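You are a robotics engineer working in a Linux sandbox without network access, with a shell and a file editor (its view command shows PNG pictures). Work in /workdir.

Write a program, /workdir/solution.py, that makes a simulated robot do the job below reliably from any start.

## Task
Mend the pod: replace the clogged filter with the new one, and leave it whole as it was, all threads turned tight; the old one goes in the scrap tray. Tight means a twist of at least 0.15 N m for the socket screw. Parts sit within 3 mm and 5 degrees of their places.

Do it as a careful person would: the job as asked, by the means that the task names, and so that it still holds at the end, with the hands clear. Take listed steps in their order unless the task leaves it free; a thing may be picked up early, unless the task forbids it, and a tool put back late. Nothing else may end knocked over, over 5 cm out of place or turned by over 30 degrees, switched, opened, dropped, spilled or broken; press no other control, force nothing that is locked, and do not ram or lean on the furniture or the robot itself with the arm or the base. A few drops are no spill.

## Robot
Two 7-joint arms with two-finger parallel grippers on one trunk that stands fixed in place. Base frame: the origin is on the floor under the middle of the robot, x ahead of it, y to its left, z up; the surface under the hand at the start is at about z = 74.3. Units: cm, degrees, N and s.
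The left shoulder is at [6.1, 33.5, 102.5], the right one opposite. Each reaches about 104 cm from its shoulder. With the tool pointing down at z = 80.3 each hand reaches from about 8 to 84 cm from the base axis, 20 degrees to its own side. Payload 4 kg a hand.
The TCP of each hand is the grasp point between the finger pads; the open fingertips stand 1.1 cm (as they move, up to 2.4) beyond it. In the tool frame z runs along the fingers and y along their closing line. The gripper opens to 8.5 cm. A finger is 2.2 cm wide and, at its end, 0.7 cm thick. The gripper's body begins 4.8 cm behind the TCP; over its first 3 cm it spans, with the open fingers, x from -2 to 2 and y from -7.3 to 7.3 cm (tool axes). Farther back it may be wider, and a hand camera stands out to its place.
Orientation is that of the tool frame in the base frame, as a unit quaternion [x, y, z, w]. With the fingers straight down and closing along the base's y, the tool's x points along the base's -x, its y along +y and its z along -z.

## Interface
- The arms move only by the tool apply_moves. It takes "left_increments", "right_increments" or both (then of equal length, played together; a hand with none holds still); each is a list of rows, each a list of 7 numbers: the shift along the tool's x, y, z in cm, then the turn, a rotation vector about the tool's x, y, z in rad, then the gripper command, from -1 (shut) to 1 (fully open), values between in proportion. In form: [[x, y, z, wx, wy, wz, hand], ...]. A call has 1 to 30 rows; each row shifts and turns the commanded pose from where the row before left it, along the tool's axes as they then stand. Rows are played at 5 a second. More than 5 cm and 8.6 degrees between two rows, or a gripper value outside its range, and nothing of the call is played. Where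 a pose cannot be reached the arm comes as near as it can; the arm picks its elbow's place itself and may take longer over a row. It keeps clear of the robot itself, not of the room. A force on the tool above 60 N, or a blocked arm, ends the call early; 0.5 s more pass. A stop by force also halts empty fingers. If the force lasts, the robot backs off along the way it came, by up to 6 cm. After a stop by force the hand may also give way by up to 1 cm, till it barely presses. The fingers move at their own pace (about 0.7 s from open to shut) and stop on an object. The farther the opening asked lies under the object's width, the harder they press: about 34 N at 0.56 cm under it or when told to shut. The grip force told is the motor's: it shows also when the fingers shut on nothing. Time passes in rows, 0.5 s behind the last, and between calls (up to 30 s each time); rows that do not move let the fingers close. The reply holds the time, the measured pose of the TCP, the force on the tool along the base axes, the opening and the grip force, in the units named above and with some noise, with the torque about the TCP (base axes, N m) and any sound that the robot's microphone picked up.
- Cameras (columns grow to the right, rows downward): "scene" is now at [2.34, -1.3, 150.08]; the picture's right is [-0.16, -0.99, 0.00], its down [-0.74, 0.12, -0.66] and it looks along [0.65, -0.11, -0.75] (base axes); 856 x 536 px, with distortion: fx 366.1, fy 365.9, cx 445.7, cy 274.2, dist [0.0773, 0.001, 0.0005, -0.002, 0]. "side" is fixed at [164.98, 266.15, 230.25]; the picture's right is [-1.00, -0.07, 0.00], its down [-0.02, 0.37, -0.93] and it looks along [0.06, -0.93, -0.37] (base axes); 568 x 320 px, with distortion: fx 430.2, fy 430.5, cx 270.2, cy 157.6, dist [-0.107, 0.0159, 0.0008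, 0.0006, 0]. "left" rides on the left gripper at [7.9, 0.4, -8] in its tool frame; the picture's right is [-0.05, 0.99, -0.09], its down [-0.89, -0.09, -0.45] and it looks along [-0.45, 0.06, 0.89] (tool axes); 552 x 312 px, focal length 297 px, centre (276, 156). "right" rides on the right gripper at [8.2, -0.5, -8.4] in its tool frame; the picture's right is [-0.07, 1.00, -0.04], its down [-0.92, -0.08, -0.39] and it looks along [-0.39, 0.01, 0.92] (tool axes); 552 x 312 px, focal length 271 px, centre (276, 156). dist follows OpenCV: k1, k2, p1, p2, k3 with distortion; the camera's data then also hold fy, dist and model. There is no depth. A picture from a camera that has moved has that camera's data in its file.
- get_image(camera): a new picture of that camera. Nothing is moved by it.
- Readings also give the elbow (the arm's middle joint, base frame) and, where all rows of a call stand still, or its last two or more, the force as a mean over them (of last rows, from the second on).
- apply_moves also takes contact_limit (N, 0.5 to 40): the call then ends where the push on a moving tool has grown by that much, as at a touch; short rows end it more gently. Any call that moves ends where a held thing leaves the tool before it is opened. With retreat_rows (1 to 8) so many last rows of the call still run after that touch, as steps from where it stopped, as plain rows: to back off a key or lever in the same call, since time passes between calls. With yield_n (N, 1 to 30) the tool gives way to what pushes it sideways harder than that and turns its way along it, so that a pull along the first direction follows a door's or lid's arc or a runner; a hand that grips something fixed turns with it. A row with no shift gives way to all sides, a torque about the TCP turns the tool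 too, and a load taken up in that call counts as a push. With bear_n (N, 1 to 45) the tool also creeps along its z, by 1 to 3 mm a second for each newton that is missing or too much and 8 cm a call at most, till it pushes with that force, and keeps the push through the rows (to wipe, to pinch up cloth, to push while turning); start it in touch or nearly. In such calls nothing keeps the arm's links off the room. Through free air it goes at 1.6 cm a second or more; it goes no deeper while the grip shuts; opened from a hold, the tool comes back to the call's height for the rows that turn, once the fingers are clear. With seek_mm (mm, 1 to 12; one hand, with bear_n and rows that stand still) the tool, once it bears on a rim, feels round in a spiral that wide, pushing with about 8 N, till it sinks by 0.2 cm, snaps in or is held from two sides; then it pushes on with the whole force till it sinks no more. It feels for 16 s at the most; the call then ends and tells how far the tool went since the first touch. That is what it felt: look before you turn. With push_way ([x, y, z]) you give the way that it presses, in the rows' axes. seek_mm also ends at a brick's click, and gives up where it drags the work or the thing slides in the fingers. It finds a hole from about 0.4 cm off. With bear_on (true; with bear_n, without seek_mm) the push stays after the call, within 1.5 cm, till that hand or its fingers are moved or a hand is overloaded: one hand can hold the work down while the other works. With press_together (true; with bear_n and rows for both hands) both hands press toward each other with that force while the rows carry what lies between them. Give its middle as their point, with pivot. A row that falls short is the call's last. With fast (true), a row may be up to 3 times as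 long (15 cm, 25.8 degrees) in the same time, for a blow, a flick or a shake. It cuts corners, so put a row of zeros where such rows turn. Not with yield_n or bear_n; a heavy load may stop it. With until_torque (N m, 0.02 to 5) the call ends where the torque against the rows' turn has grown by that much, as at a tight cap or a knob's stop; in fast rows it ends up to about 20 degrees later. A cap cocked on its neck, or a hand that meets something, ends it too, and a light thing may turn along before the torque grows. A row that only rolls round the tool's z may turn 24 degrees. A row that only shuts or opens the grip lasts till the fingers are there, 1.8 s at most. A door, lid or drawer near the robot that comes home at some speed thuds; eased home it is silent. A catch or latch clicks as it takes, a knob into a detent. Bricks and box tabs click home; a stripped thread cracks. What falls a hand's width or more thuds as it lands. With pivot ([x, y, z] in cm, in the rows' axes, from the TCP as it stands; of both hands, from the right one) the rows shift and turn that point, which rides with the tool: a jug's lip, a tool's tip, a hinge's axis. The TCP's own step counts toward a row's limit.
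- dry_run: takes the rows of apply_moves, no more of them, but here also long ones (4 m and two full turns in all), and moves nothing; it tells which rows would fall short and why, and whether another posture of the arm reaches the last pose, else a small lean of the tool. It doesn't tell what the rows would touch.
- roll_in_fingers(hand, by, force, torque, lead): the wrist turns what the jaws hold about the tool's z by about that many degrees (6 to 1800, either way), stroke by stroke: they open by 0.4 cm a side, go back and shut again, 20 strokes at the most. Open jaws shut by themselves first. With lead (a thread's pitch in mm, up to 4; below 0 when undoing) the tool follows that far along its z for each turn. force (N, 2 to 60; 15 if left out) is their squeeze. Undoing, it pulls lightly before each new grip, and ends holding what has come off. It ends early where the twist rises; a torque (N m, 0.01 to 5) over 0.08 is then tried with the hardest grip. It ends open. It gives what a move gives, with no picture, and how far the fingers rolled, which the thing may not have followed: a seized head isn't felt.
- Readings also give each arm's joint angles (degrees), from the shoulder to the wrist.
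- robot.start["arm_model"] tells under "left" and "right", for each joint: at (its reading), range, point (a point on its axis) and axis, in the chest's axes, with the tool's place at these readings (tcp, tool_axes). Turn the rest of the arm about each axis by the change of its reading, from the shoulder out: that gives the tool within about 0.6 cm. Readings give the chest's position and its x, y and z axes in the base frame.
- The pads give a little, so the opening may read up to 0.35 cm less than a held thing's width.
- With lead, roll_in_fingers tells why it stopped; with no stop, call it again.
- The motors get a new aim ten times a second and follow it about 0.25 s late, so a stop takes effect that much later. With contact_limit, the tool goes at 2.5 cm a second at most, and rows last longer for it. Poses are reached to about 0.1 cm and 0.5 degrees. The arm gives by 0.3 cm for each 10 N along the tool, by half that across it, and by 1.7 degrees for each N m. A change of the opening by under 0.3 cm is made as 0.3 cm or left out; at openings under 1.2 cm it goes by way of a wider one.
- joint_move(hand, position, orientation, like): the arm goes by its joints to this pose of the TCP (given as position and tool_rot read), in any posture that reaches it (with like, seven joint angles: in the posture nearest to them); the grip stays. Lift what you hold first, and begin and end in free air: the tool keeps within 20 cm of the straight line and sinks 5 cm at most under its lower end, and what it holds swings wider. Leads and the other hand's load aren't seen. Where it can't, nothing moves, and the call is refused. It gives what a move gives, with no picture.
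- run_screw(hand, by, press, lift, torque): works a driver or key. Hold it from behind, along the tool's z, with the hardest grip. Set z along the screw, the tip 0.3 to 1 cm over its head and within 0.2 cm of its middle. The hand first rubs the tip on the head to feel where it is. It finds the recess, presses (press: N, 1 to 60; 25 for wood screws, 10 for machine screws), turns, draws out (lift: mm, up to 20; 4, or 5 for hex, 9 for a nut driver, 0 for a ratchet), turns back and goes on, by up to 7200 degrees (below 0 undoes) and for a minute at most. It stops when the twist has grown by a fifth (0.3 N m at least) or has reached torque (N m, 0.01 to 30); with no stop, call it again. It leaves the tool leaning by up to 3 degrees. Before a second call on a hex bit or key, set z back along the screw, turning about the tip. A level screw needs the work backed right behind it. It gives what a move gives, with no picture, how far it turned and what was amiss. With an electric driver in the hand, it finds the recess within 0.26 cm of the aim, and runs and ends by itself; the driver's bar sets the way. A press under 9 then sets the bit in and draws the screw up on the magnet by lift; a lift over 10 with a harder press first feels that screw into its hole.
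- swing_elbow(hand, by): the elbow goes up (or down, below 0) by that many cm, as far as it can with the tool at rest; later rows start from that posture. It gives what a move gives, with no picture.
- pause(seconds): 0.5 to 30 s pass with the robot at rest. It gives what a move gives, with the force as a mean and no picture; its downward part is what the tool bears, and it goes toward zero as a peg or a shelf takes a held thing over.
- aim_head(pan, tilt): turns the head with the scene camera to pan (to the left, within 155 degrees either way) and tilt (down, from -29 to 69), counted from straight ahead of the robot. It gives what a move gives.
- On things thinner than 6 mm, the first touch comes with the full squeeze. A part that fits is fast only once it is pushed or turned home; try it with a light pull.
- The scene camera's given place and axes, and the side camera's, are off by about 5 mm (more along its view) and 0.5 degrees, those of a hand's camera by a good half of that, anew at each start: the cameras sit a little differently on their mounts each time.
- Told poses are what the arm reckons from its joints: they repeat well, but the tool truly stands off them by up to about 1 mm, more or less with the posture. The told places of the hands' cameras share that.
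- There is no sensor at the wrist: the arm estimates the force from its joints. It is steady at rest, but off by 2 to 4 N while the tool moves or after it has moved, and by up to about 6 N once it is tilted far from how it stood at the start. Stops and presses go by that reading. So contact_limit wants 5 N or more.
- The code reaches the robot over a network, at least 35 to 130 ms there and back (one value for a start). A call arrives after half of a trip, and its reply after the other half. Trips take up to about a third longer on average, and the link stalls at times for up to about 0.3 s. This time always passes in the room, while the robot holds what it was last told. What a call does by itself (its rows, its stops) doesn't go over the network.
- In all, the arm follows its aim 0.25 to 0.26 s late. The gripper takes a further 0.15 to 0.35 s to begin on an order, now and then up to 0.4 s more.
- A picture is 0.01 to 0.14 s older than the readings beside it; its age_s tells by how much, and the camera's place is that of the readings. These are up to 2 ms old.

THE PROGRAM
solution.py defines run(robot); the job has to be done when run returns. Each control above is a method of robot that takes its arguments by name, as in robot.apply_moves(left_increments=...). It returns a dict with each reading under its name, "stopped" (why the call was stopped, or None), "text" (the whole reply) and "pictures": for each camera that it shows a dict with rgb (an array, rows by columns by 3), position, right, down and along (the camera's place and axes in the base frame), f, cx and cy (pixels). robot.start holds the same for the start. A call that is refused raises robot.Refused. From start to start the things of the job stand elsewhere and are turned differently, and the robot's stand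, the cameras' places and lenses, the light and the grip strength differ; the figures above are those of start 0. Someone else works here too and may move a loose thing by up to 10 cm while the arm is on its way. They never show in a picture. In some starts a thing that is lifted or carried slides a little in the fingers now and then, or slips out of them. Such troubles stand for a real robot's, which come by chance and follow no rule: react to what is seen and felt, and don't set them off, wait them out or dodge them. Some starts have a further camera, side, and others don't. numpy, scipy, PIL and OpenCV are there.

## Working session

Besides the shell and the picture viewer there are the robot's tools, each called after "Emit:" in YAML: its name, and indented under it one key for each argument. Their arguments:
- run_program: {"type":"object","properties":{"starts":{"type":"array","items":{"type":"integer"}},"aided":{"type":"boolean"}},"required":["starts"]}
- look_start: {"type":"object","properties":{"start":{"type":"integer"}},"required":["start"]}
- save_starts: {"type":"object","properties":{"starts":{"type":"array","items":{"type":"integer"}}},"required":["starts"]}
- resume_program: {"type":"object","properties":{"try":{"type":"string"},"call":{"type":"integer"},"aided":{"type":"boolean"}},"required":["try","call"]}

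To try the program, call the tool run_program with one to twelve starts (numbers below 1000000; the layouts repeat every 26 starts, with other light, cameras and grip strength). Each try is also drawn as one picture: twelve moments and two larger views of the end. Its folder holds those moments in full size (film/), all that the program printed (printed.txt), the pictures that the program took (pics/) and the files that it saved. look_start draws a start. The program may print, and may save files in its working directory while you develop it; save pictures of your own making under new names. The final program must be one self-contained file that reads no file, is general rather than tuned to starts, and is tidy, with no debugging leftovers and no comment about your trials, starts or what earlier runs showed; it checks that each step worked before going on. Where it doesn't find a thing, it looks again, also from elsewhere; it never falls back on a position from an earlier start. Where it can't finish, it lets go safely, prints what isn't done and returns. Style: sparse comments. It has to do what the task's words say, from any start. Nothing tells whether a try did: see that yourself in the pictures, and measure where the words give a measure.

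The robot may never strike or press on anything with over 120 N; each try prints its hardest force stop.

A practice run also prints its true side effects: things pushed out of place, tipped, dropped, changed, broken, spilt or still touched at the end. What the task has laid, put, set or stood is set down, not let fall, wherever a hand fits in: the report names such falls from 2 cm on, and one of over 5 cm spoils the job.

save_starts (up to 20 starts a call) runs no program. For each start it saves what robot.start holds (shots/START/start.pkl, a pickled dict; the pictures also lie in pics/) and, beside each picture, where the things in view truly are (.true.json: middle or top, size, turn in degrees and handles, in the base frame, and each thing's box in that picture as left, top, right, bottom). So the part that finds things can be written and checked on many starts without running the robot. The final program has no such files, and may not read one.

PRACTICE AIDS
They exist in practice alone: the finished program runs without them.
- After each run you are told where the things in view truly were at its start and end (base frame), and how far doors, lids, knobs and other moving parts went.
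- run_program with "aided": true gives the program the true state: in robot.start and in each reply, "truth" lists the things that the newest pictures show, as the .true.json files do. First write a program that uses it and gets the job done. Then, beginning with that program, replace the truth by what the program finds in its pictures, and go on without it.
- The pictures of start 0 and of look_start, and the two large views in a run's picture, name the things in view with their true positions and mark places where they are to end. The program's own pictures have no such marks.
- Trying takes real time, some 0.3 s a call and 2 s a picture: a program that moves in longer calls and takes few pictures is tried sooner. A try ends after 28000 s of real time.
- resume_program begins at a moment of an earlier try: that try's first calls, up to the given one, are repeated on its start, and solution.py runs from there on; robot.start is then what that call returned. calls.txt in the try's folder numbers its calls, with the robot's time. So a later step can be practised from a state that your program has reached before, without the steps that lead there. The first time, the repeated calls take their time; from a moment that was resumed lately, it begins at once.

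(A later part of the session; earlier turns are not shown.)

```bash
cd /workdir && cat src/f_handling.py
```

```text
from e_bench import *
# ---------------------------------------------------------------- finding, taking and putting down

BACK = shift(z=-3.5)  # from a grip to where the fingers are clear of the thing


def cheapest(options, surcharge):
    """The best of the (cost, choice) options, or None. The slow surcharge is added only where it can matter."""
    least, best = np.inf, None
    for cost, choice in sorted(options, key=lambda option: option[0]):
        if cost < least and (total := cost + surcharge(choice)) < least:
            least, best = total, (total, choice)
    return best


class Handler:
    """Works with one arm while the other one rests or watches."""

    def __init__(self, robot):
        self.link, self.bench = Link(robot), Bench()
        self.arms = [Arm(self.link, side) for side in ("left", "right")]
        self.arm = self.watcher = None
        self.setbacks = []  # tool poses at which something did not work

    @contextmanager
    def attempt(self, pose):
        """Notes the pose as a setback unless the block runs to its end."""
        self.setbacks.append(pose)
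        yield
        self.setbacks = [other for other in self.setbacks if other is not pose]

    def doubt(self, pose):
        return sum(3 * np.exp(-norm((pose - other) * (2, 2, 2, 0.2)) ** 2) for other in self.setbacks)

    def room(self, arm, pose):
        hand = gripper(max(arm.width, arm.opening))
        others = [(gripper(other.width), other.pose) for other in self.arms if other is not arm]
        room = min(self.bench.room(hand, pose, arm.held), gap(hand, pose, others))
        return min(room, self.bench.room(arm.held.shape, pose @ arm.hold, arm.held)) if arm.held else room

    def travel(self, arm, goal):
        """Goes to the pose in a line that is drawn in to the arm's reach and rises over what is in the way."""
        ends = []
        for pose in (arm.aim, goal):
            lean, bearing, twist = arm.attitude(pose)
            ends.append(np.r_[place_of(pose), lean, bearing + twist])
        change = ends[1] - ends[0]
        poses, lifts = [], []
        for state in np.linspace(*ends, int(max(norm(change[:3]) / 3, norm(change[3:]) / 8)) + 2):
            pose, lift = nudge(state[:6]) @ downward(state[6]), 0
            margin = min(2.0, *(0.4 + norm(state - end) / 4 for end in ends))
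            while lift < 30 and self.room(arm, shift(z=lift) @ pose) < margin:
                lift += 1
            poses.append(pose)
            lifts.append(lift)
        for i, pose in enumerate(poses):
            pose = shift(z=max(lift - 2 * max(0, abs(i - k) - 1) for k, lift in enumerate(lifts))) @ pose
            wrist = arm.wrist(pose)
            poses[i] = shift(*wrist * (1, 1, 0) * min(0, arm.reach / norm(wrist) - 1)) @ pose
        with self.attempt(goal):
            arm.move(poses + [goal], stride=2.5 if arm.held else 4.5)

    def rest(self, arm):
        if arm:
            arm.opening = WIDE
            with suppress(Mishap):
                self.travel(arm, arm.home)
                if arm.drift < 65:
                    return
            arm.unfold()

    def use(self, arm):
        """Makes this the working arm (or none)."""
        if arm is not self.arm or arm and arm.drift > 125:
            self.rest(self.arm)
            self.arm = arm

    def watch(self, point, sweep):
        """Aims the other hand's camera at the point from its own side, best along the working hand's closing line."""
        arm = next(other for other in self.arms if other is not self.arm)
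        across = np.cross(Z, point - self.arm.shoulder)
        across *= np.sign(arm.shoulder[1]) / norm(across)
        options = []
        for heading, dip, roll, distance in product(range(-135, 136, 15), (15, 25, 35), AROUND, (24, 28, 32)):
            camera = upright(point, heading) @ turn(Y * (90 + dip)) @ turn(Z * roll) @ shift(0, 2.5, -distance)
            pose = camera @ inv(arm.camera)
            if (arm.shoulder + arm.wrist(pose) - point) @ across > 16:
                aside = wrap(heading - yaw_of(self.arm.aim) - 90, 180)
                options.append((arm.strain(pose) / 2 + (aside / 30) ** 2 + (dip / 25) ** 2 + distance / 4, pose))
        swept, tried = [(gripper(self.arm.width), pose) for pose in sweep], []
        for cost, pose in sorted(options, key=lambda option: option[0]):
            if cost == np.inf or any(norm(turn_of(inv(pose) @ other)) < 45 for other in tried):
                continue
            if self.room(arm, pose) > 3 and gap(gripper(WIDE), pose, swept) > 3:
                note("watch", cost, arm.attitude(pose), (pose @ arm.camera)[:3, 2], self.arm.aim[:3, 1])  #DEV
                self.watcher = arm
                with suppress(Mishap):
                    return self.travel(arm, pose)
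                self.dismiss()
                tried.append(pose)
        raise Mishap("there is no place to watch from")

    def gauge(self):
        """Corrects the hold of the key by the pictures of both hands. Returns how far that moves its tip."""
        arm, bench = self.arm, self.bench
        views = [self.watcher.view(), arm.view()]
        views[0].hands.append((gripper(arm.width), arm.pose))
        for view in views:
            bench.register(view)
        pads, was = arm.pads, arm.pose @ arm.hold
        sunk = np.arange(-1, 2.7, 0.06)[:, None] * -Z
        guesses = sorted((views[0].slide(KEY, pads @ turn(Y * tilt) @ inv(pads) @ was, sunk, 1)
                          for tilt in np.arange(-15, 15.1, 0.5)), key=lambda guess: -guess[0])
        fits = [fit(views, KEY, guess, (0.2, 0.1, 0.3, 0, 2, 0), pads, 3) for _, guess in guesses[:5]]
        score, seen = best_of((np.mean([view.match(KEY, pose) for view in views]), pose) for pose in fits)
        note("gauge", [v.match(KEY, seen) for v in views], step_of(inv(was) @ seen)[[0, 1, 2, 4]], show=(views[0], bench.key, seen))  #DEV
        if views[0].match(KEY, seen) < SURE:
            raise Mishap("the key does not show in the fingers")
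        arm.hold = inv(arm.pose) @ seen
        return norm(place_of(seen - was))

    def dismiss(self):
        self.rest(self.watcher)
        self.watcher = None

    def sight_pod(self, first):
        """Measures the pod's pose with the first arm, and with the second one how far the two disagree."""
        arm, bench, pod = self.arm, self.bench, self.bench.pod
        top = carry(pod.pose, 7.5 * Z)
        views = [self.look(top, 28)] + [self.look(top, 19, twists) for twists in ((-50, -30), (50, 30)) if first]
        arm.calibrate(views)
        for view in views:
            view.screens = view.hands + bench.obstacles(but=pod)
        offsets = np.concatenate([grid(3, 0.2) + z * Z for z in (-1, 0, 1)]) if first else grid(0.6, 0.1)
        freedom = (1, 1, 1, 0, 0, 3) if first else (0.2, 0.2, 0.05, 0, 0, 0.3)
        pose = fit(views[:1], pod.shape, views[0].slide(pod.shape, pod.pose, offsets, 2)[1], freedom, reach=8)
        pose = fit(views, pod.shape, pose, freedom)
        note("pod", step_of(pose), [view.match(pod.shape, pose) for view in views], show=(views[-1], pod, pose))  #DEV
        if min(view.match(pod.shape, pose) for view in views) < SURE:
            raise Mishap("the pod does not show where it was seen")
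        error = place_of(pose) - place_of(pod.pose)
        if first:
            pod.pose, bench.table = pose, pose[2, 3]
        else:
            arm.bias, arm.aim = arm.bias - error, shift(*-error) @ arm.aim

    def viewpoints(self, arm, point, distance, twists=(0,), sway=None):
        """Tool poses from which the camera sees the point, the easiest first; with sway, from that angle off plumb."""
        bearing = np.degrees(np.arctan2(*(point - arm.shoulder)[1::-1]))
        frame = shift(*point) @ turn(X * (sway or 0)) @ turn(Z * bearing)
        options = []
        for lean, twist in product(range(0, 66, 5), twists):
            pose = frame @ turn(Y * -lean) @ downward(twist) @ shift(*-carry(arm.camera, (0, -2.5, distance)))
            options.append((arm.strain(pose) + self.doubt(pose) + (sway is not None) * ((lean - 22) / 6) ** 2, pose))
        return sorted(options, key=lambda option: option[0])

    def nearest_arm(self, point):
        return min(self.arms, key=lambda arm: self.viewpoints(arm, point, 28)[0][0] + 0.5 * (arm is not self.arm))

    def look(self, point, distance, twists=(0, -30, 30), sway=None):
        if not self.arm.held:
            self.arm.opening = WIDE
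        for farther in (0, 2, 4, 8):
            for strain, pose in self.viewpoints(self.arm, point, distance + farther, twists, sway):
                if strain < np.inf and self.room(self.arm, pose) > 1.2:
                    self.travel(self.arm, pose)
                    return self.arm.view()
        raise Mishap("there is no place to look from")

    def overview(self, pan):
        self.use(None)
        self.link.call("aim_head", pan=float(pan), tilt=50)
        view, pod = self.link.view("scene"), self.bench.pod
        if pod.pose is not None:
            plate = self.bench.plate.pose
            closed = plate is not None and moved(PLATE, plate, pod.pose @ shift(z=PLATE_SEAT)) < 0.5
            shape = CLOSED_POD if closed else BODY
            seen = fit([view], shape, view.slide(shape, pod.pose, grid(3.5, 0.2))[1], (1, 1, 0, 0, 0, 0), reach=2)
            view.camera = pod.pose @ inv(seen) @ view.camera
        return view

    def sightings(self, thing):
        """Matches and poses in wide views: near where the thing was, where the head sees it, all over the table."""
        bench = self.bench

        def from_above(point):
            with suppress(Mishap):
                self.use(self.nearest_arm(point))
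                return bench.spot(self.look(point, 34), thing)
            return NOTHING

        near = place_of(bench.pod.pose if thing.last_seen is None else thing.last_seen) * (1, 1, 0) + bench.table * Z
        yield from_above(near)
        score, pose = bench.spot(self.overview(0.7 * near[1]), thing)
        if score > FAINT:
            yield from_above(place_of(pose))
        points = carry(bench.pod.pose, list(product((-18, 2, 14), (-36, -12, 12, 36), [0])))
        for point in sorted(points, key=lambda point: norm(point - near)):
            yield from_above(point)

    def inspect(self, thing, point):
        """The best match of the thing near the point, seen from close by and from three sides, and its pose."""
        point = np.r_[point[:2], self.bench.table + 3]
        with suppress(Mishap):
            self.use(self.nearest_arm(point))
            views = [self.look(point, 20 + thing.shape.size / 2, sway=sway) for sway in (-22, 0, 22)]
            return self.bench.locate(views, thing, point)
        return NOTHING

    def inspections(self, thing):
        """Close looks where the thing was, where wide views seem to show it, and on the pod and the rack."""
        leads = chain([thing.last_seen], (pose for score, pose in self.sightings(thing) if score > FAINT))
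        for pose in leads:
            if pose is not None:
                yield self.inspect(thing, carry(pose, thing.shape.middle))
        for point in carry(self.bench.pod.pose, [(0, y, 0) for y in (-8, 8, 26)]):
            yield self.inspect(thing, point)

    def search(self, thing):
        """Looks for a lost thing until it shows clearly, or else takes the best of all matches."""
        found = []
        for score, pose in self.inspections(thing) if thing.grips else self.sightings(thing):
            found.append((score, pose))
            if score > SURE + 0.1:
                break
        if best_of(found)[0] < SURE - 0.05:
            raise Stuck(f"the {thing.name} is nowhere to be seen")
        thing.found_at(best_of(found)[1])

    def expect(self, thing, slack):
        """Checks with the hand's camera that the thing is where it should be."""
        was = thing.pose
        if not self.bench.follow(self.arm.view(), thing) or moved(thing.shape, was, thing.pose) > slack:
            thing.lose()
            raise Mishap(f"the {thing.name} is not where it should be")

    def strain(self, arm, pose):
        """How awkward the pose and the ways to it are."""
        strain = arm.strain(pose) if pose[2, 2] < -0.5 else np.inf
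        if strain < np.inf:
            return (strain + arm.strain(shift(z=2.5) @ pose) + arm.strain(pose @ BACK)) / 3 + self.doubt(pose)
        return strain

    def cramp(self, thing, pose, grip, slack=0.0):
        """How little room and sight the hand has at this pose and above it; infinite where it has no room."""
        least = 0.45
        for width, z, margin in ((grip.width, 0, 0.08), (grip.opening + 0.3, 0, 0.1), (grip.opening, 0.4, 0.2),
                                 (grip.width, 1.2, 0.2), (grip.width, 2.2, 0.2)):
            room = self.bench.room(gripper(width), shift(z=z) @ pose, thing)
            if room < margin - slack:
                return np.inf
            least = min(least, room) if z else least
        points = carry(pose, [(x, 0, tips(grip.width) - 0.6) for x in (0, 0.8)])
        eyes = [place_of(tool @ self.arms[0].camera) for tool in (pose, pose @ BACK)]
        return 12 * (0.45 - least) + 2 * np.sum([hidden(points, eye, self.bench.obstacles(but=thing)) for eye in eyes])

    def easiest(self, thing, places, arm, grip, slack=0.0):
        """Of the (cost, pose) places, the one at which the thing is best held like this, with its whole cost."""
        options = [(cost + 3 * (grip.width < 1) + self.strain(arm, pose @ grip.pose), pose) for cost, pose in places]
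        return cheapest(options, lambda pose: self.cramp(thing, pose @ grip.pose, grip, slack))

    def holds(self, thing, places, ways=None):
        """The easiest place for each of the ways (pairs of arm and grip) that fit at any of the places."""
        places = thing.turned(places)
        ways = product(self.arms, thing.grips) if ways is None else ways
        return {way: best for way in ways if (best := self.easiest(thing, places, *way))}

    def plan(self, thing, goals):
        """An arm and a grip to take the thing with, and the goals or else stopovers that lead to them; or None."""
        takes = self.holds(thing, [(0, thing.pose)])
        for _ in range(4 if takes else 0):
            if puts := self.holds(thing, goals, takes):
                way = min(puts, key=lambda way: takes[way][0] + puts[way][0] + 0.6 * (way[0] is not self.arm))
                thing.pose = takes[way][1]
                (arm, grip), goal = way, puts[way][1]; note("plan", thing.name, arm.side, *[np.r_[norm(a[0]), a[2]] for a in (arm.attitude(thing.pose @ grip.pose), arm.attitude(goal @ grip.pose))], place_of(goal), tilt_of(thing.pose), tilt_of(goal), grip.width)  #DEV
                return *way, goals
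            puts, goals = self.holds(thing, goals), []
            between = np.array([52, np.clip(thing.pose[1, 3], -8, 8), self.bench.table])
            for cost, place, rest in self.bench.stopovers(thing, between):
                if onward := self.holds(thing, [(0, rest)], puts):
                    goals.append((cost + min(onward[way][0] + puts[way][0] for way in onward), place))
        return None

    def slides(self, thing):
        """The level shifts that the thing is free for, each with how much easier it would then be to get at."""
        bench, shape, pose = self.bench, thing.shape, thing.pose
        ways = np.concatenate([circle(2 * length, 0, sides=12) for length in (2, 4.5, 8, 14)])
        ways = ways @ bench.pod.pose[:3, :3].T
        levels = sample(bench.relief(but=thing), chart(carry(pose, shape.middle) + np.r_[[0 * Z], ways]))[:, 0]
        yield -10, 0 * Z
        for way in ways[(abs(levels[1:] - levels[0]) < 0.3) & bench.covers(place_of(pose) + 1.5 * ways)]:
            rooms = [bench.room(shape, shift(*k * way) @ pose, thing) for k in np.linspace(0, 1, 6)]
            if min(rooms) > rooms[0] - 0.15:
                end = shift(*way) @ pose
                room = gap(shape, end, bench.obstacles(but=thing))
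                yield 3 * min(len(self.holds(thing, [(0, end)])), 4) + room - 0.2 * way[0] - 0.3 * norm(way), way

    def touches(self, thing, way):
        """Costs, starts and ends of strokes of the shut fingers that shift the thing: from behind, or on its top."""
        corners, middle = carry(thing.pose, thing.shape.corners), carry(thing.pose, thing.shape.middle)
        inner = corners[norm((corners - middle)[:, :2], axis=1) < 1.5 + thing.shape.size / 4]
        strokes = [(4, inner[inner[:, 2] > inner[:, 2].max() - 0.1].mean(0) - 0.55 * Z, way)]
        if way.any():
            back = way * (((corners - middle) @ way).min() / norm(way) - 2) / norm(way)
            strokes.append((0, np.r_[(middle + back)[:2], corners[:, 2].min() + 0.45], way - 0.3 * back))
        for (cost, point, change), yaw, pitch in product(strokes, AROUND, range(-36, 37, 12)):
            start = shift(*point) @ downward(yaw, pitch) @ shift(x=pitch / 40, z=-tips(0.0))
            yield cost, start, shift(*change) @ start

    def shove(self, thing):
        """Shifts a thing that no grip fits to a better place."""
        options = [(cost + self.strain(arm, start) + self.strain(arm, end) - gain, (arm, start, end))
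                   for gain, way in self.slides(thing) for cost, start, end in self.touches(thing, way)
                   for arm in self.arms]
        thing.lose()

        def blocked(stroke):
            return np.inf if any(self.bench.room(gripper(0.0), pose) < 0.1 for pose in np.linspace(*stroke[1:], 6)) else 0

        best = cheapest(options, blocked)
        if best is None:
            raise Mishap(f"no hand gets at the {thing.name}")
        arm, start, end = best[1]
        way = place_of(end - start); note("drag", thing.name, way, start[2, 3] - self.bench.table, arm.side, arm.attitude(start))  #DEV
        self.setbacks.append(start)
        self.use(arm)
        arm.opening = 0.0
        self.travel(arm, shift(z=3 + thing.shape.size / 4) @ start)
        arm.creep(shift(z=1) @ start)
        arm.play([start, end], stride=0.4)
        arm.move([arm.aim @ BACK @ BACK], stride=1.5)
        thing.last_seen = end @ inv(start) @ thing.last_seen

    def held_view(self):
        view = self.arm.view()
        view.screens = view.hands + self.bench.obstacles(but=self.arm.held)
        return view

    def check_hold(self):
        """Corrects the hold if the thing has sunk or swung between the pads. Returns whether it has."""
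        arm, shape = self.arm, self.arm.held.shape
        if arm.grip in DRIVING_GRIPS:
            if self.watcher is None:
                self.watch(carry(arm.held.pose, 3 * Z), [shift(z=z) @ arm.aim for z in (-6, -3, 0)])
            return self.gauge() > 0.3
        view, pads, was = self.held_view(), arm.pads, arm.pose @ arm.seen_hold
        sunk = view.slide(shape, was, np.arange(0.2, 1.5, 0.05)[:, None] * -Z, 1)[1]
        offsets = grid(1.2, 0.1)[:, [0, 2, 1]] @ pads[:3, :3].T
        swung = sorted((view.slide(shape, pads @ turn(Y * tilt) @ inv(pads) @ was, offsets, 1)
                        for tilt in range(-45, 46, 5)), key=lambda guess: -guess[0])
        fits = [(odds, fit([view], shape, guess, (give, 0.04, give, 0, swing, 0), pads, 3)) for odds, guess, give, swing
                in [(0.17, was, 0.05, 0.5), (0.1, sunk, 0.1, 2)] + [(0, guess, 0.3, 5) for _, guess in swung[:4]]]
        _, seen = best_of((view.match(shape, pose) + odds, pose) for odds, pose in fits)
        slid = moved(shape, was, seen) > 0.12
        note("SLID" if slid else "gauge", [view.match(shape, p) for _, p in fits], step_of(inv(pads) @ seen @ inv(was) @ pads)[[0, 2, 4]], show=(view, arm.held, seen))  #DEV
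        if slid and view.match(shape, seen) < SURE:
            raise Mishap(f"the {arm.held.name} does not show in the fingers")
        if slid:
            arm.hold, arm.seen_hold = inv(arm.pose) @ seen @ inv(arm.seen_hold) @ arm.hold, inv(arm.pose) @ seen
            note("hold", truth=(arm.held, arm.pose @ arm.hold))  #DEV
        return slid

    def grasp(self, thing, arm, grip):
        self.use(arm)
        arm.opening = grip.opening
        self.travel(arm, thing.pose @ grip.pose @ BACK)
        self.expect(thing, 1.5)
        arm.move([thing.pose @ grip.pose @ BACK @ shift(z=0.8)])
        arm.creep(thing.pose @ grip.pose)
        self.expect(thing, 0.5)
        arm.move([thing.pose @ grip.pose])
        arm.set_fingers(grip.squeeze)
        if abs(arm.width - grip.width) > 0.35 or arm.read("gripper_force") < 8:
            arm.set_fingers(grip.opening)
            thing.lose()
            raise Mishap(f"the fingers did not close on the {thing.name}")

    def take(self, thing, arm, grip):
        with self.attempt(thing.pose @ grip.pose):
            self.grasp(thing, arm, grip)
        arm.held, arm.grip = thing, grip
        arm.hold = nudge(step_of(inv(arm.pose) @ thing.pose @ grip.pose) * (1, 0, 1, 0, 1, 0)) @ inv(grip.pose)
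        seen = fit([self.held_view()], thing.shape, arm.pose @ arm.hold, (0.1, 0.05, 0.1, 0, 0.5, 0), arm.pads, 4)
        arm.seen_hold = inv(arm.pose) @ seen
        note("taken", arm.width, arm.read("gripper_force"), truth=(thing, arm.pose @ arm.hold))  #DEV
        thing.seats, start = [thing.pose], arm.aim
        lifted = shift(z=self.bench.clearing(thing, thing.pose) + 0.8) @ start
        for _ in range(3):
            with suppress(Resistance):
                return arm.creep(lifted, force=16)
        arm.lower(start, 0.3)
        self.release(thing.seats[0])
        raise Fast(f"the {thing.name} does not come away")

    def release(self, place):
        arm = self.arm
        arm.held.pose, arm.held = place, None
        arm.play([shift(z=0.2) @ arm.aim])
        arm.set_fingers(arm.grip.opening)
        arm.move([arm.aim @ BACK], stride=1.5)

    def put(self, goals):
        """Sets the held thing down at the easiest of the (cost, pose) goals, lets go and checks that it has stayed."""
        arm, thing, pecks = self.arm, self.arm.held, 0
        for _ in range(7):
            best = self.easiest(thing, thing.turned(goals), arm, replace(arm.grip, pose=inv(arm.hold)), 0.15)
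            if best is None:
                raise Mishap(f"the {thing.name} cannot be put there as it is held")
            goal = best[1]
            thing.seats[1:] = [goal]
            height = self.bench.clearing(thing, goal)
            in_hole = height > 0.7
            self.travel(arm, shift(z=height + 1.2) @ goal @ inv(arm.hold))
            if self.check_hold():
                pecks = 0
            elif pecks > 30:
                break
            elif arm.lower(goal @ inv(arm.hold), height, slice(pecks, 2 * pecks + 5 if in_hole else 1)) or not in_hole:
                note("put", thing.name, place_of(thing.pose) - place_of(goal))  #DEV
                with self.attempt(arm.aim):
                    self.release(goal)
                    self.dismiss()
                    return self.expect(thing, 0.4) if tilt_of(goal) < 10 else thing.lose()
            else:
                pecks = 2 * pecks + 5
        self.setbacks.append(goal @ inv(arm.hold))
        raise Mishap(f"the {thing.name} did not go down into its place")

    def recover(self):
        """Backs away upward after a mishap, and sets down what is still held."""
        arm = self.arm
        if arm is None:
            return
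        with suppress(Mishap):
            arm.creep(shift(z=2) @ arm.aim if arm.held else arm.aim @ BACK)
        with suppress(Mishap):
            self.dismiss()
        for _ in range(2):
            with suppress(Mishap):
                if arm.held:
                    places = self.bench.stopovers(arm.held, place_of(arm.pose))
                    self.put([(cost + tilt_of(place) / 5 + k / 20, place) for k, (cost, place, _) in enumerate(places)])
        if arm.held:
            self.let_go()

    def let_go(self):
        """Lowers the held thing, however it is held, until it touches down, and opens the fingers."""
        arm, thing = self.arm, self.arm.held
        with suppress(Mishap):
            for place in self.bench.free_places(thing, place_of(arm.pose), 1):
                lowest = carry(thing.pose, thing.shape.corners)[:, 2].min()
                self.travel(arm, shift(*(place - thing.pose)[:2, 3], self.bench.table + 3 - lowest) @ arm.aim)
        with suppress(Mishap):
            arm.creep(shift(z=self.bench.table - arm.aim[2, 3]) @ arm.aim)
        if arm.held:
            arm.held = None
            thing.lose()
        arm.set_fingers(arm.grip.opening)
        arm.play([arm.aim @ BACK], stride=1.5)

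    def persist(self, step, *arguments, tries=10):
        for _ in range(tries):
            try:
                return step(*arguments)
            except Mishap as mishap:
                print(f"Trying again: {mishap}.")
                last = mishap
                self.recover()
        raise Stuck(last)

    def bring(self, thing, goals):
        """Takes the thing to the easiest of the (cost, pose) goals, if need be by way of stopovers."""
        for _ in range(8):
            if thing.pose is None:
                self.search(thing)
            if plan := self.plan(thing, goals):
                arm, grip, places = plan
                self.take(thing, arm, grip)
                self.put(places)
                if places is goals:
                    return
            else:
                self.shove(thing)
        raise Mishap(f"the {thing.name} cannot be brought to its place")
```

```bash
cd /workdir && cat src/g_job.py src/z_dev.py inject.py build.py; cat ev.sh pk.sh inj.sh tc.sh
```

```text
from f_handling import *
# ---------------------------------------------------------------- the screws

PLAY = 4  # of the key in a socket, to either side
TIGHT = 0.5  # N m: well over the 0.15 asked for, so that the twist stands clear of the reading's noise
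CLEAR = -1.6
UNDO, TIGHTEN = 1, -1


class Thread:
    """A screw's place in the pod, and how the held key drives it there. Depths are the key's, under the head's top."""

    def __init__(self, handler, screw, side):
        self.handler, self.screw, self.side = handler, screw, side
        self.turns, self.tight = 0.0, False  # turns out from tight
        self.start = self.end = self.flats = None
        self.offset = np.zeros(3)

    def seat_at(self, rise):
        return self.handler.bench.pod.pose @ shift(0, self.side * SCREW_Y, PLATE_SEAT - THREAD + rise)

    @property
    def mouth(self):
        return self.seat_at(THREAD)

    @property
    def rise(self):
        return np.clip(self.turns * LEAD, 0, THREAD)

    @property
    def top(self):
        return carry(self.seat_at(self.rise), SCREW_TOP * Z)

    @property
    def depth(self):
        return self.top[2] + self.offset[2] - self.handler.bench.key.pose[2, 3]

    def key_at(self, depth, yaw, aside=0.0):
        return upright(self.top + self.offset + aside - depth * Z, yaw) @ inv(self.handler.arm.hold)

    def arc(self, depth, start, end, aside=0.0, step=8.35):
        return [self.key_at(depth, yaw, aside) for yaw in np.linspace(start, end, int(abs(end - start) / step) + 2)[1:]]

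    def sweep(self, arm, hold):
        """Cost and ends of the best range of the key's yaw, a multiple of 60, in which the arm can work here."""
        strains = [arm.strain(upright(carry(self.mouth, (SCREW_TOP - CLEAR) * Z), yaw) @ inv(hold))
                   for yaw in range(0, 360, 10)] * 2
        return min((max(strains[k:k + span // 10 + 2]) + 600 / span, 10 * k + 5, 10 * k + 5 + span)
                   for span in (240, 180, 120, 60) for k in range(36))

    def approach(self, way):
        """Brings the key over the screw and the other hand's camera beside it, and feels the key's height."""
        handler, arm = self.handler, self.handler.arm
        cost, *ends = self.sweep(arm, inv(arm.grip.pose))
        if cost == np.inf:
            raise Mishap("the key cannot be turned as it is held")
        self.start, self.end = ends[::way]
        self.offset = np.zeros(3)
        handler.travel(arm, self.key_at(CLEAR, self.start))
        handler.watch(self.top + 5 * Z, self.arc(CLEAR, ends[0] - 30, ends[1] + 10, step=20))
        self.gauge()
        beside = -1.7 * handler.bench.pod.pose[:3, 0]
        arm.move([self.key_at(-0.6, self.start, beside)])
        self.offset[2] = arm.feel(self.key_at(SCREW_TOP - SHANK + self.rise, self.start, beside))
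        arm.move([self.key_at(CLEAR, self.start)])
        if self.gauge() > 0.25:
            self.offset[2] = 0

    def gauge(self):
        arm, slid = self.handler.arm, self.handler.gauge()
        change = arm.grip.pose @ arm.hold
        if change[2, 3] < -1 or tilt_of(change) > 6:
            raise Mishap("the key has shifted in the fingers")
        return slid

    def rub(self, yaw, angle, radius, aside):
        """Rubs the key on the head in a growing spiral while it turns by that angle, then presses it down."""
        poses = [self.key_at(0.3, yaw + angle * k / 24 + PLAY * np.sin(1.3 * k),
                             aside + radius * k / 24 * np.array([np.cos(0.9 * k), np.sin(0.9 * k), 0])) for k in range(25)]
        self.handler.arm.play(poses + [self.key_at(SOCKET + 0.05, yaw + angle, aside)], stride=0.5, until_torque=1.0)

    @property
    def seated(self):
        return self.depth > 0.6 * SOCKET

    def seat(self, way):
        """Gets the key into the socket, at the angle of its flats if that is known. Returns the key's yaw."""
        arm = self.handler.arm
        tries = [(self.flats, aside) for aside in sunflower(3, 0.1) if self.flats is not None]
        for flats, aside in tries + [(None, aside) for aside in sunflower(20, 0.075)]:
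            yaw = self.start if flats is None else self.start + way * (((flats - self.start) * way + 2) % 60 - 2)
            self.swing(self.key_at(CLEAR, yaw, aside))
            self.gauge()
            arm.move([self.key_at(-0.3, yaw, aside)])
            arm.play([self.key_at(SOCKET + 0.05, yaw, aside)], stride=0.5)
            first = self.depth  #DEV
            if not self.seated:
                angle, radius = (60 * way, 0.25) if flats is None else (0, 0.4)
                self.rub(yaw, angle, radius, aside)
                yaw += angle
            note("peck", flats is None, first, self.depth, aside[:2], self.offset)  #DEV
            if self.seated:
                self.offset[:2] += 0.7 * (self.handler.bench.key.pose[:2, 3] - self.top[:2] - self.offset[:2])
                return yaw
            self.draw_out(yaw)
        raise Mishap("the key does not go into the socket")

    def swing(self, pose):
        """Turns the lifted key about its shaft to that pose, by the way that the wrist allows."""
        arm = self.handler.arm
        angle = arm.attitude(pose)[2] - arm.attitude(arm.aim)[2]
        angle += wrap(yaw_of(pose @ arm.hold) - yaw_of(arm.aim @ arm.hold) - angle)
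        tip = place_of(pose @ arm.hold)
        arm.move([turn_about(tip, Z * back) @ pose for back in np.linspace(-angle, 0, int(abs(angle) / 15) + 2)[1:]],
                 swing=16, stride=8, fast=True)

    def draw_out(self, yaw):
        for twist in (0, 5, -5, 10, -10):
            self.handler.arm.play([self.key_at(self.depth, yaw + twist), self.key_at(CLEAR, yaw + twist)], stride=0.7)
            if self.depth < CLEAR + 0.4:
                return
        raise Mishap("the key jams in the socket")

    def finish_stroke(self, start, end):
        self.flats, self.turns = end, self.turns + (end - start) / 360
        self.screw.pose = self.seat_at(self.rise)
        self.draw_out(end)

    @property
    def free(self):
        return self.turns > THREAD / LEAD + 0.02

    def undo(self):
        """Turns the screw just out of its thread, for a loose one can jam. It stays standing in the plate."""
        self.approach(UNDO)
        while not self.free:
            yaw = self.seat(UNDO)
            end = min(self.end, yaw + 360 * (THREAD / LEAD - self.turns) + 20)
            if not self.handler.arm.play(self.arc(SOCKET, yaw, end + PLAY), until_torque=2.0):
                raise Mishap("the key could not be turned")
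            note("stroke", self.depth, self.turns, self.handler.arm.read("contact_force"), self.handler.arm.read("ft_torque"))  #DEV
            self.finish_stroke(yaw, end)

    def wind(self, yaw):
        """One stroke that tightens, in small steps. Returns whether the screw held against the key."""
        arm = self.handler.arm
        idle = [arm.read("ft_torque")[2]]
        for step in np.array_split(np.arange(self.end - PLAY, yaw, 8)[::-1], (yaw - self.end + 20) // 16):
            arm.play([self.key_at(SOCKET + 0.2, angle) for angle in step])
            loaded = arm.read("ft_torque")[2]
            if loaded - np.clip(np.median(idle), -0.3, 0.2) > TIGHT:
                arm.play([self.key_at(SOCKET + 0.2, step[-1] + PLAY + 2)])
                note("eased", loaded, arm.read("ft_torque")[2], idle, self.depth, self.turns + (step[-1] - yaw) / 360)  #DEV
                if loaded - arm.read("ft_torque")[2] > TIGHT - 0.15:
                    self.turns = (self.rise + SOCKET - self.depth) / LEAD
                    self.draw_out(step[-1] + PLAY + 2)
                    return True
            idle.append(loaded)
        note("wind", self.depth, self.turns, min(idle), max(idle))  #DEV
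        self.finish_stroke(yaw, self.end)
        return False

    def tighten(self):
        """Turns the screw in until it holds against the key, by whose height its head must then be down."""
        self.approach(TIGHTEN)
        while not self.wind(self.seat(TIGHTEN)):
            if self.turns < -3:
                raise Stuck("a screw does not take hold")
        if self.rise > THREAD / 2:
            raise Mishap("a screw holds before its head is down")
        self.tight, self.screw.pose = True, self.seat_at(0)


# ---------------------------------------------------------------- the job

class Job:
    def __init__(self, robot):
        self.handler = Handler(robot)
        self.bench = self.handler.bench
        self.threads = [Thread(self.handler, screw, side) for screw, side in zip(self.bench.screws, (1, -1))]

    def on_pod(self, z):
        return self.bench.pod.pose @ shift(z=z)

    def find_pod(self):
        handler, bench = self.handler, self.bench
        for arm in handler.arms:
            arm.unfold()
        bench.pod.lose()
        if not any(bench.notice(handler.overview(pan), bench.pod) for pan in (8, -20, 35)):
            raise Stuck("the pod is nowhere to be seen")
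        nearest = handler.nearest_arm(place_of(bench.pod.pose))
        for arm in sorted(handler.arms, key=lambda arm: arm is not nearest):
            handler.use(arm)
            handler.sight_pod(arm is nearest)
        bench.pod.shape = BODY
        for thing, z in ((bench.old, FILTER_SEAT), (bench.valve, VALVE_SEAT), (bench.plate, PLATE_SEAT)):
            thing.pose = self.on_pod(z)
        for thread in self.threads:
            thread.screw.pose = thread.seat_at(0)

    def find_things(self):
        handler, bench = self.handler, self.bench
        view = handler.overview(0.7 * bench.pod.pose[1, 3])
        for thing in (bench.key, bench.rack, bench.tray):
            bench.notice(view, thing)
        bench.survey(view)
        bench.notice(view, bench.new)
        bench.new.lose()
        for thing in (bench.rack, bench.tray, bench.new):
            if thing.pose is None:
                handler.search(thing)

    def find_berths(self):
        """Measures the rack, the key's hole in it and the spare holes, in which the screws can wait."""
        handler, rack, key = self.handler, self.bench.rack, self.bench.key
        if rack.pose is None:
            handler.search(rack)
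        handler.use(handler.nearest_arm(place_of(rack.pose)))
        for distance, slack in ((26, 3), (19, 0.5)):
            handler.look(carry(rack.pose, RACK_TOP * Z), distance)
            handler.expect(rack, slack)
            holes = [rack.pose @ shift(0, y, KEY_FLOOR) for y in RACK_HOLES]
            if key.pose is None:
                key.seats = [hole @ turn(Z * yaw) for hole in holes for yaw in range(-90, 90, 15)]
                key.last_seen = holes[1]
                handler.search(key)
            holes.sort(key=lambda hole: norm(place_of(hole - key.pose)))
            key.pose = upright(place_of(holes[0]), yaw_of(key.pose))
        handler.expect(key, 1)
        key.berth = upright(place_of(holes[0]), yaw_of(key.pose))
        for screw, hole in zip(self.bench.screws, holes[1:]):
            screw.berth = hole @ shift(z=SCREW_FLOOR - KEY_FLOOR)

    def take_key(self, threads):
        handler, key = self.handler, self.bench.key
        cost, arm, grip = min(((handler.strain(arm, shift(z=2) @ key.pose @ grip.pose)
                                + sum(thread.sweep(arm, inv(grip.pose))[0] for thread in threads), arm, grip)
                               for arm, grip in product(handler.arms, DRIVING_GRIPS)), key=lambda option: option[0])
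        if cost == np.inf:
            raise Stuck("no arm reaches both the key and the screws")
        note("key plan", cost, arm.attitude(key.pose @ grip.pose))  #DEV
        handler.take(key, arm, grip)

    def drive(self, threads, action):
        handler, key = self.handler, self.bench.key
        if key.pose is None:
            handler.search(key)
        if moved(KEY, key.pose, key.berth) > 1:
            handler.bring(key, [(0, key.berth), (3, key.berth @ turn(Z * 180))])
            key.pose = key.berth
        if threads:
            self.take_key(threads)
            for thread in threads:
                action(thread)
                handler.dismiss()
            handler.put([(0, key.berth)])

    def on_table(self, thing, y, cost=0):
        """Goals on the table in front of the pod, this far along it."""
        places = self.bench.free_places(thing, carry(self.bench.pod.pose, (-12, y, 0)))
        return [(cost + k / 2, place) for k, place in enumerate(places)]

    def undo_screws(self):
        self.drive([thread for thread in self.threads if not thread.free], Thread.undo)

    def take_out_screw(self, thread):
        self.undo_screws()
        try:
            self.handler.bring(thread.screw, [(0, thread.screw.berth)] + self.on_table(thread.screw, 20, cost=3))
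        except Fast:
            thread.turns -= 0.5
            raise

    def set_aside(self, thing, y):
        self.handler.bring(thing, self.on_table(thing, y))

    def scrap(self):
        """Looks whether the clogged filter is in the tray, and puts it there if not."""
        handler, tray, old = self.handler, self.bench.tray, self.bench.old
        for _ in range(3):
            tray.lose()
            handler.search(tray)
            if old.pose is None:
                handler.search(old)
            if (abs(carry(inv(tray.pose) @ old.pose, FILTER.middle)) < tray.shape.corners.max(0) - (1, 1, 0)).all():
                handler.look(place_of(old.pose), 24)
                return handler.expect(old, 1)
            handler.bring(old, [(0, tray.pose @ shift(z=TRAY_FLOOR))])
        raise Mishap("the clogged filter is not in the tray")

    def fit_in(self, thing, z):
        self.handler.bring(thing, [(0, self.on_pod(z))])

    def put_in_screw(self, thread):
        self.handler.bring(thread.screw, [(0, thread.mouth)])
        thread.turns, thread.flats = THREAD / LEAD, None

    def tighten_screws(self):
        self.drive([thread for thread in self.threads if not thread.tight], Thread.tighten)

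    def steps(self):
        bench = self.bench
        return [("find the pod", self.find_pod),
                ("find the tray and the new filter", self.find_things),
                ("find the key", self.find_berths),
                ("undo the screws", self.undo_screws),
                ("take out the first screw", self.take_out_screw, self.threads[0]),
                ("take out the second screw", self.take_out_screw, self.threads[1]),
                ("take off the suction plate", self.set_aside, bench.plate, -11),
                ("take off the touch valve", self.set_aside, bench.valve, 6),
                ("put the clogged filter in the scrap tray", self.scrap),
                ("fit the new filter", self.fit_in, bench.new, FILTER_SEAT),
                ("fit the touch valve", self.fit_in, bench.valve, VALVE_SEAT),
                ("fit the suction plate", self.fit_in, bench.plate, PLATE_SEAT),
                ("put in the first screw", self.put_in_screw, self.threads[0]),
                ("put in the second screw", self.put_in_screw, self.threads[1]),
                ("tighten the screws and put the key back", self.tighten_screws)]


def run(robot):
    robot = dev_start(robot)  #DEV
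    job = Job(robot)
    steps = job.steps()
    try:
        while steps:
            note("STEP", steps[0][0], job=job)  #DEV
            job.handler.persist(*steps[0][1:])
            del steps[0]
        print("The pod is mended.")
    except (Stuck, robot.Refused) as reason:
        print(f"Stopped: {reason}. Not done: {'; '.join(step[0] for step in steps)}.")
        with suppress(Stuck, robot.Refused):
            job.handler.recover()
    with suppress(Mishap, robot.Refused):
        job.handler.use(None)
    dev_end(job)  #DEV
import pickle, sys, time, builtins
np.set_printoptions(suppress=True, precision=2, linewidth=200)
D = dict(robot=None, log=None, t=0, n=0, truth=[], shot=0)
def fmt(a):
    if isinstance(a, (float, np.floating)): return f"{a:.2f}"
    if isinstance(a, (list, tuple)): return "[" + " ".join(map(fmt, a)) + "]"
    if isinstance(a, np.ndarray): return fmt(a.tolist())
    return str(a)
class Spy:
    def __init__(s, r): s.r = r; s.start = r.start; s.Refused = r.Refused
    def __getattr__(s, k):
        if k.startswith('__'): raise AttributeError(k)
        def f(**kw):
            out = getattr(s.r, k)(**kw); D['n'] += 1; D['t'] = out.get('t', D['t'])
            if k == 'get_image':
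                D['truth'] = out.get('truth') or []
                builtins.print(D['n'], D['t'], *[f"| {t['name'].split()[-2][:3]}{t['name'].split()[-1][:3]} {fmt(t['centre'])} y{t['yaw']} t{t.get('tilt')}" for t in D['truth'] if 'centre' in t], file=D['tru'])
            return out
        return f
    def __getstate__(s): return {}
def dev_start(robot):
    D['log'] = open('log.txt', 'w', buffering=1); D['trace'] = open('trace.txt', 'w', buffering=1); D['tru'] = open('truth.txt', 'w', buffering=1); D['t0'] = time.process_time()
    return Spy(robot)
def dev_end(job): print('t', D['t'], 'calls', D['n'], 'cpu', round(time.process_time() - D['t0']))
def print(*a):
    builtins.print(*a)
    if D['log']: builtins.print('PRINT', D['n'], *a, file=D['log'])
MID = {'hex key': 5.7, 'suction plate': 1.65, 'touch valve': 1.4, 'clogged filter': 1.5, 'new filter': 1.5, 'socket screw': 1.05, 'scrap tray': 1.5, 'pod': 7.85}
def versus(thing, pose):
    if pose is None or thing.name not in MID: return ''
    c = carry(pose, MID[thing.name] * Z); name = 'suction plate' if thing.name == 'pod' else thing.name
    T = [t for t in D['truth'] if t['name'].endswith(name) and 'centre' in t]
    if not T: return f' at {fmt(c)} tilt {tilt_of(pose):.1f}'
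    t = min(T, key=lambda t: norm(c - t['centre']))
    return f" ERR {fmt(c - t['centre'])} yaw {yaw_of(pose):.1f}/{t['yaw'] + 90} tilt {tilt_of(pose):.1f}/{t['tilt']}"
def packed(view):
    v = copy(view); v.image = None; v.grains = {}; v.rgb = cv2.imencode('.png', view.rgb)[1]
    plain = lambda L: [(sh.__dict__, p) for sh, p in L]
    v.screens, v.hands = plain(view.screens), plain(view.hands)
    return v.__dict__
def note(*a, show=None, truth=None, job=None, views=(), bench=None, point=None):
    s = ' '.join(map(fmt, a))
    if show:
        view, thing, pose = show; s += versus(thing, pose)
        if D['log']:
            D['shot'] += 1; s += f" #{D['shot']}"
            more = dict(views=[packed(v) for v in views], point=point, table=bench.table, index=bench.things.index(thing), things=[(t.shape and t.shape.__dict__, t.pose, t.last_seen, t.seats, t.berth) for t in bench.things]) if bench else {}
            pickle.dump(dict(view=packed(view), name=thing.name, shape=thing.shape.__dict__, pose=pose, was=thing.pose, truth=D['truth'], text=s, **more), open(f"s{D['shot']:03}.pkl", 'wb'))
    if truth: s += versus(*truth)
    builtins.print(D['n'], D['t'], s, file=D['log'] or sys.stdout)
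def trace(arm, options):
    r = arm.link.reply
    ex = [x for x in r['text'].split('\n') if not x.startswith(('t:', 'left_', 'right_', 'chest', 'head', 'left joints', 'right joints', 'stops so far'))]
    builtins.print(D['n'], D['t'], sys._getframe(2).f_code.co_name, sys._getframe(3).f_code.co_name, arm.side[0], fmt(place_of(arm.pose)), 'd', fmt(place_of(arm.pose) - place_of(arm.aim)), fmt(turn_of(arm.pose @ inv(arm.aim))), 'F', arm.read('contact_force'), arm.read('ft_torque')[2], 'w', arm.read('gripper_width'), arm.read('gripper_force'), [round(q) for q in arm.read('joint angles')], ex or '', file=D['trace'])
    if ex: note('reply', sys._getframe(2).f_code.co_name, [x[:150] for x in ex])
INJ = dict(rng=None, left=None, step=None, done=set(), p={'hex key': .4, 'socket screw': .3, 'suction plate': .5, 'touch valve': .5, 'new filter': .6, 'clogged filter': .6})
_call, _take, _persist = Link.call, Handler.take, Handler.persist
def persist(self, *a, **k):
    if INJ['rng'] is None: INJ['rng'] = np.random.default_rng(int(abs(sum(self.link.reply['left_position'])) * 1000))
    INJ['fresh'] = True; INJ['h'] = self
    return _persist(self, *a, **k)
def take(self, thing, arm, grip):
    INJ['left'] = None
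    if INJ['fresh'] and INJ['rng'].random() < INJ['p'][thing.name]: INJ['left'] = int(INJ['rng'].integers(3, 24 if thing.name == 'hex key' else 17))
    INJ['fresh'] = False
    return _take(self, thing, arm, grip)
def call(self, control, **a):
    arm = INJ.get('h') and INJ['h'].arm
    key = arm and f'{arm.side}_increments'
    if arm and arm.held and INJ['left'] is not None and key in a:
        rows = a[key]; k = INJ['left']
        if k < len(rows):
            INJ['left'] = None; shut = rows[0][6]; wide = min(1, 2 * (arm.grip.width + 0.9) / WIDE - 1)
            tail = (rows[k:k + 2] + [[0] * 7] * 3)[:4]
            _call(self, control, **{key: (rows[:k] + [r[:6] + [wide] for r in tail])[:30]})
            _call(self, control, **{key: [[0] * 6 + [shut]] * 2})
            note('INJECT', arm.held.name, sys._getframe(2).f_code.co_name, carry(inv(INJ['h'].bench.pod.pose), place_of(arm.pose @ arm.hold)), arm.width)
            self.reply = dict(self.reply, stopped='left the tool' if arm.width < arm.grip.width - 0.3 else 'injected')
            return
        INJ['left'] -= len(rows)
    _call(self, control, **a)
Link.call, Handler.take, Handler.persist = call, take, persist
import glob,re,sys
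final='final' in sys.argv
out=''
for f in sorted(glob.glob('/workdir/src/[a-h]_*.py')):
    s=re.sub(r'^from [a-h]_\w+ import \*\n','',open(f).read(),flags=re.M)
    out+=('\n\n' if out else '')+s
if final: out=''.join(l for l in out.splitlines(True) if '#DEV' not in l)
else:
    out+='\n\n'+open('/workdir/src/z_dev.py').read()
    for a in sys.argv[1:]: out+='\n'+open(a).read()
open('/workdir/solution.py','w').write(out)
print(len(out.splitlines()),'lines')
#!/bin/bash
# ev.sh run start from to : main events only
awk -v a=$3 -v b=$4 '{n=($1=="PRINT")?$2:$1} n>=a&&n<=b' /workdir/runs/$(printf %03d $1)_start$2/log.txt | grep -E "${5:-PRINT|INJECT| locate | plan | drag | put | reply |SLID}" | sed -E 's/^([0-9]+) [0-9.]+ /\1 /; s/(socket|touch|suction|hex|Trying again: the) //; s/([0-9]{2})\.[0-9]+/\1/g; s/([^0-9])0\.([0-9])/\1.\2/g; s/ yaw [^ ]+//; s/locate (\w+) [0-9]+ [0-9] \[([^]]* )?([^] ]+)\]/loc \1 \3/' | cut -c1-${W:-150}
#!/bin/bash
for d in /workdir/runs/$(printf %03d $1)_*; do echo -n "${d##*start}: "; awk '$3=="peck"{n++} $3=="stroke"||$3=="wind"{printf "%s", (n>9?"("n")":n); n=0} $3=="eased"{printf "%dE ",n;n=0} $3=="SLID"{printf "s"} $3=="watch"{printf " w"} $3=="rim"{printf "r"} $1=="PRINT"{printf "[!%d] ",$2;n=0} $3=="taken"{printf " %s%d:",($4<1.6?"S":$4<2.25?"K":$4<2.6?"V":$4<4?"F":"P"),$5}' $d/log.txt; echo; done
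#!/bin/bash
for d in /workdir/runs/$(printf %03d $1)_*; do echo "== ${d##*start}"; awk '$3=="INJECT"{printf "%s %s %s %s %s: ",$1,$5,$7,$8,$9; f=1} f&&$3=="locate"{s=$0; sub(/.*\] ERR/,"ERR",s); sub(/.*\] at/,"at",s); match($0,/[0-9.]+\] (ERR|at)/); print substr($0,RSTART,4), s; f=0}' $d/log.txt | sed -E 's/([^0-9])0\.([0-9])/\1.\2/g; s/yaw [^ ]+ //'; done
#!/bin/bash
d=$(ls -d /workdir/runs/$(printf %03d $1)_*start$2 /workdir/runs/$(printf %03d $1)_*start$2_* 2>/dev/null | head -1)
awk -v a=$3 -v b=$4 '$1>=a && $1<=b' $d/trace.txt | cut -d' ' -f1,3,6-23 | sed -E 's/([^0-9])0\.([0-9])/\1.\2/g; s/-\.00/0/g; s/([ \[])\.00/\10/g; s/, / /g'
```

```bash
cd /workdir && ./pk.sh 37 | cut -c1-420; for s in 34 62; do echo == $s; grep -c . runs/037_start$s/log.txt; grep -n "INJECT suction" runs/037_start$s/log.txt; done
```

```text
28:  K56:[!42]  w K56: w1111111 w111111[!202]  w K56: w1 w S31: S31: P33: V27:[!354] [!423] [!425] 
30:  K32: w1111111 w1111111 w S17: S17:r P18:[!250]  P31: P18: V18:[!315] [!403] [!431] [!441] [!469] [!479] [!509] [!519] [!547] [!557] [!558] [!560] 
32:  K55:[!43] [!51]  S55: P55:[!107]  K55: w11[!154]  w K55: w11111 w1111111 w S33:[!345]  S33: S33: P42: V32: F33: F32:[!469]  F32:s[!487] s F36:r V34: P43:[!556]  P43: S32: S33:[!621]  S33: S33: S33: K55:[!702]  K55: P55:rrrrrrrrrrrrrrrsrr K55: w1111111E  w111111[!1143]  w K56: w1E  w[!1230] [!1231] 
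33:  K85: w1111111 w1111111 w S49: S50: P50: V49: F49:[!286]  F48:[!314]  F42:[!338]  F41: V50: P50:[!397]  P50:s S55: S50:[!464]  S50: K85:[!502]  P81: P82:rrrrrrrrrrrrrrrrrrrrrrrrrrrrrrrrrrr[!678] rrrrrrrrrrrrrrrrrrrrrrrrrrrrrrrrrrrrrrrrrrrrrrrrrrrrrrrrrrrrrrrrrrrrrr P82:rrrrrrrrrrrrrrrrrrrrrrrrrrrrrrrrrrr[!1114] rrrrrrrrrrrrrrrrrrrrrrrrrrrrrrrrrrrrrrrrrrrrrrrrrrrrrrrrrrrrrrrrrrrrrr K85: P82:[!1443]  P82:rrrrrrr K8
34:  K54:[!42]  K54: P53:rrrr[!116]  K54: w1111111 w1111111 w S31:r S30:r P32:[!344] [!390] [!408] [!426] [!443] [!460] [!478] [!496] [!513] [!533] [!534] [!536] 
39:  K41:[!42]  P41:rrrrrrrrrrrrrrrrrrrrrrrrrrrrrrrrrrr[!199] rrrrrrrrrrrrrrrrrrrrrrrrrrrrrrrrrrrrrrrrrrrrrrrrrrrrrrrrrrrrrrrrrrrrrr P41:r K42: w1111111 w1111111 w S22:[!701]  S23: S23: P20: V18: F19: F20: V19: P20:[!887]  P22: S21: S23: K41:[!972]  V41: wrrrrrrrrrrrrrrrrrrrrrrrrrrrrrrrrrrr[!1147]  wrrrrrr P41:rrrrrrr K41: w1111111E  w2111111E  w[!1607] [!1608] 
41:  K85:[!42]  S84: K85: P84: K85: w1111111 w1111111 wr S36:r S49: P50:[!359] [!377]  F49: P49: V35:[!523]  V41: F42:[!561]  F42:s F40: V35: P50: S43: S50: K85: w211111E  w2111111E  wr[!1057] [!1058] 
52:  K55: w1111111111111 w11111111111111111111111111 w S30:[!382]  S27: S27: P28:[!443]  F32: P27: V23:[!513] [!525] [!542] [!595] [!604]  K22: K21: F24:[!744]  F25: F24: F24:[!813]  F24: F24:[!867]  F24: K21:[!909]  V26: P26:[!947] s P28: S28:[!1006]  S23: S27: K54:[!1064]  K54:r P54:rrrrrrrrrrrrrrrrrrrrrrrrrrrrrrrrrrr[!1240] rrrrrrrrrrrrrrrrrrrrrrrrrrrrrrrrrrrrrrrrrrrrrrrrrrrrrrrrrrrrrrrrrrrrrr P54: P54:rrrrrrrrrrr
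55:  K85: w1111111 w1111[!150]  wr K85: w111 w S49:[!262]  S37: S50: P49: V42:[!339]  V40: F42: F50:[!402]  F50:r K41: P49: S38:[!492]  S49: S48:[!530]  S49: S43:[!579]  S51: S50: K86:[!635]  K85: w1111111E  w1111111E  w[!988] [!991] 
57:  K47:[!42]  P46:[!90]  K47: w111[!144]  w K47: w111111 w1111111111111 w S29: S27:[!400]  S27: P27:[!439]  P28: V27: F27:[!506]  F27: F23:[!553]  F23:[!584]  V24: P27:[!622]  P28: S28: S27:[!695]  S26:s[!724]  S27:[!851] [!863]  S26: S27:s[!1005] [!1069] [!1141] [!1209] [!1349] [!1407] [!1408] [!1410] 
62:  K84:[!42]  P81:ssrrrrr[!105]  K83: w K84: w1111111111[!242]  w K83: w111 w1111111111111111[!448]  w P79: K83: w1111111111 w S42: S48:[!651]  S47:s[!682]  S40:s[!793]  S82: S34: P48:[!975] [!987] [!999] [!1011] [!1023] [!1035] [!1047] [!1059] [!1071] [!1083] [!1084] [!1088] 
63:  K94: w111111111 w211111111111[!246]  w K94: w[!306]  w K94: w1 w S57: S57: P79: V57:[!463] [!536] [!538] 
== 34
235
164:344 588.5 INJECT suction plate move [-5.90 -3.99 11.69] 4.60
== 62
485
437:975 1777.0 INJECT suction plate move [-2.23 -1.46 13.85] 4.70
```

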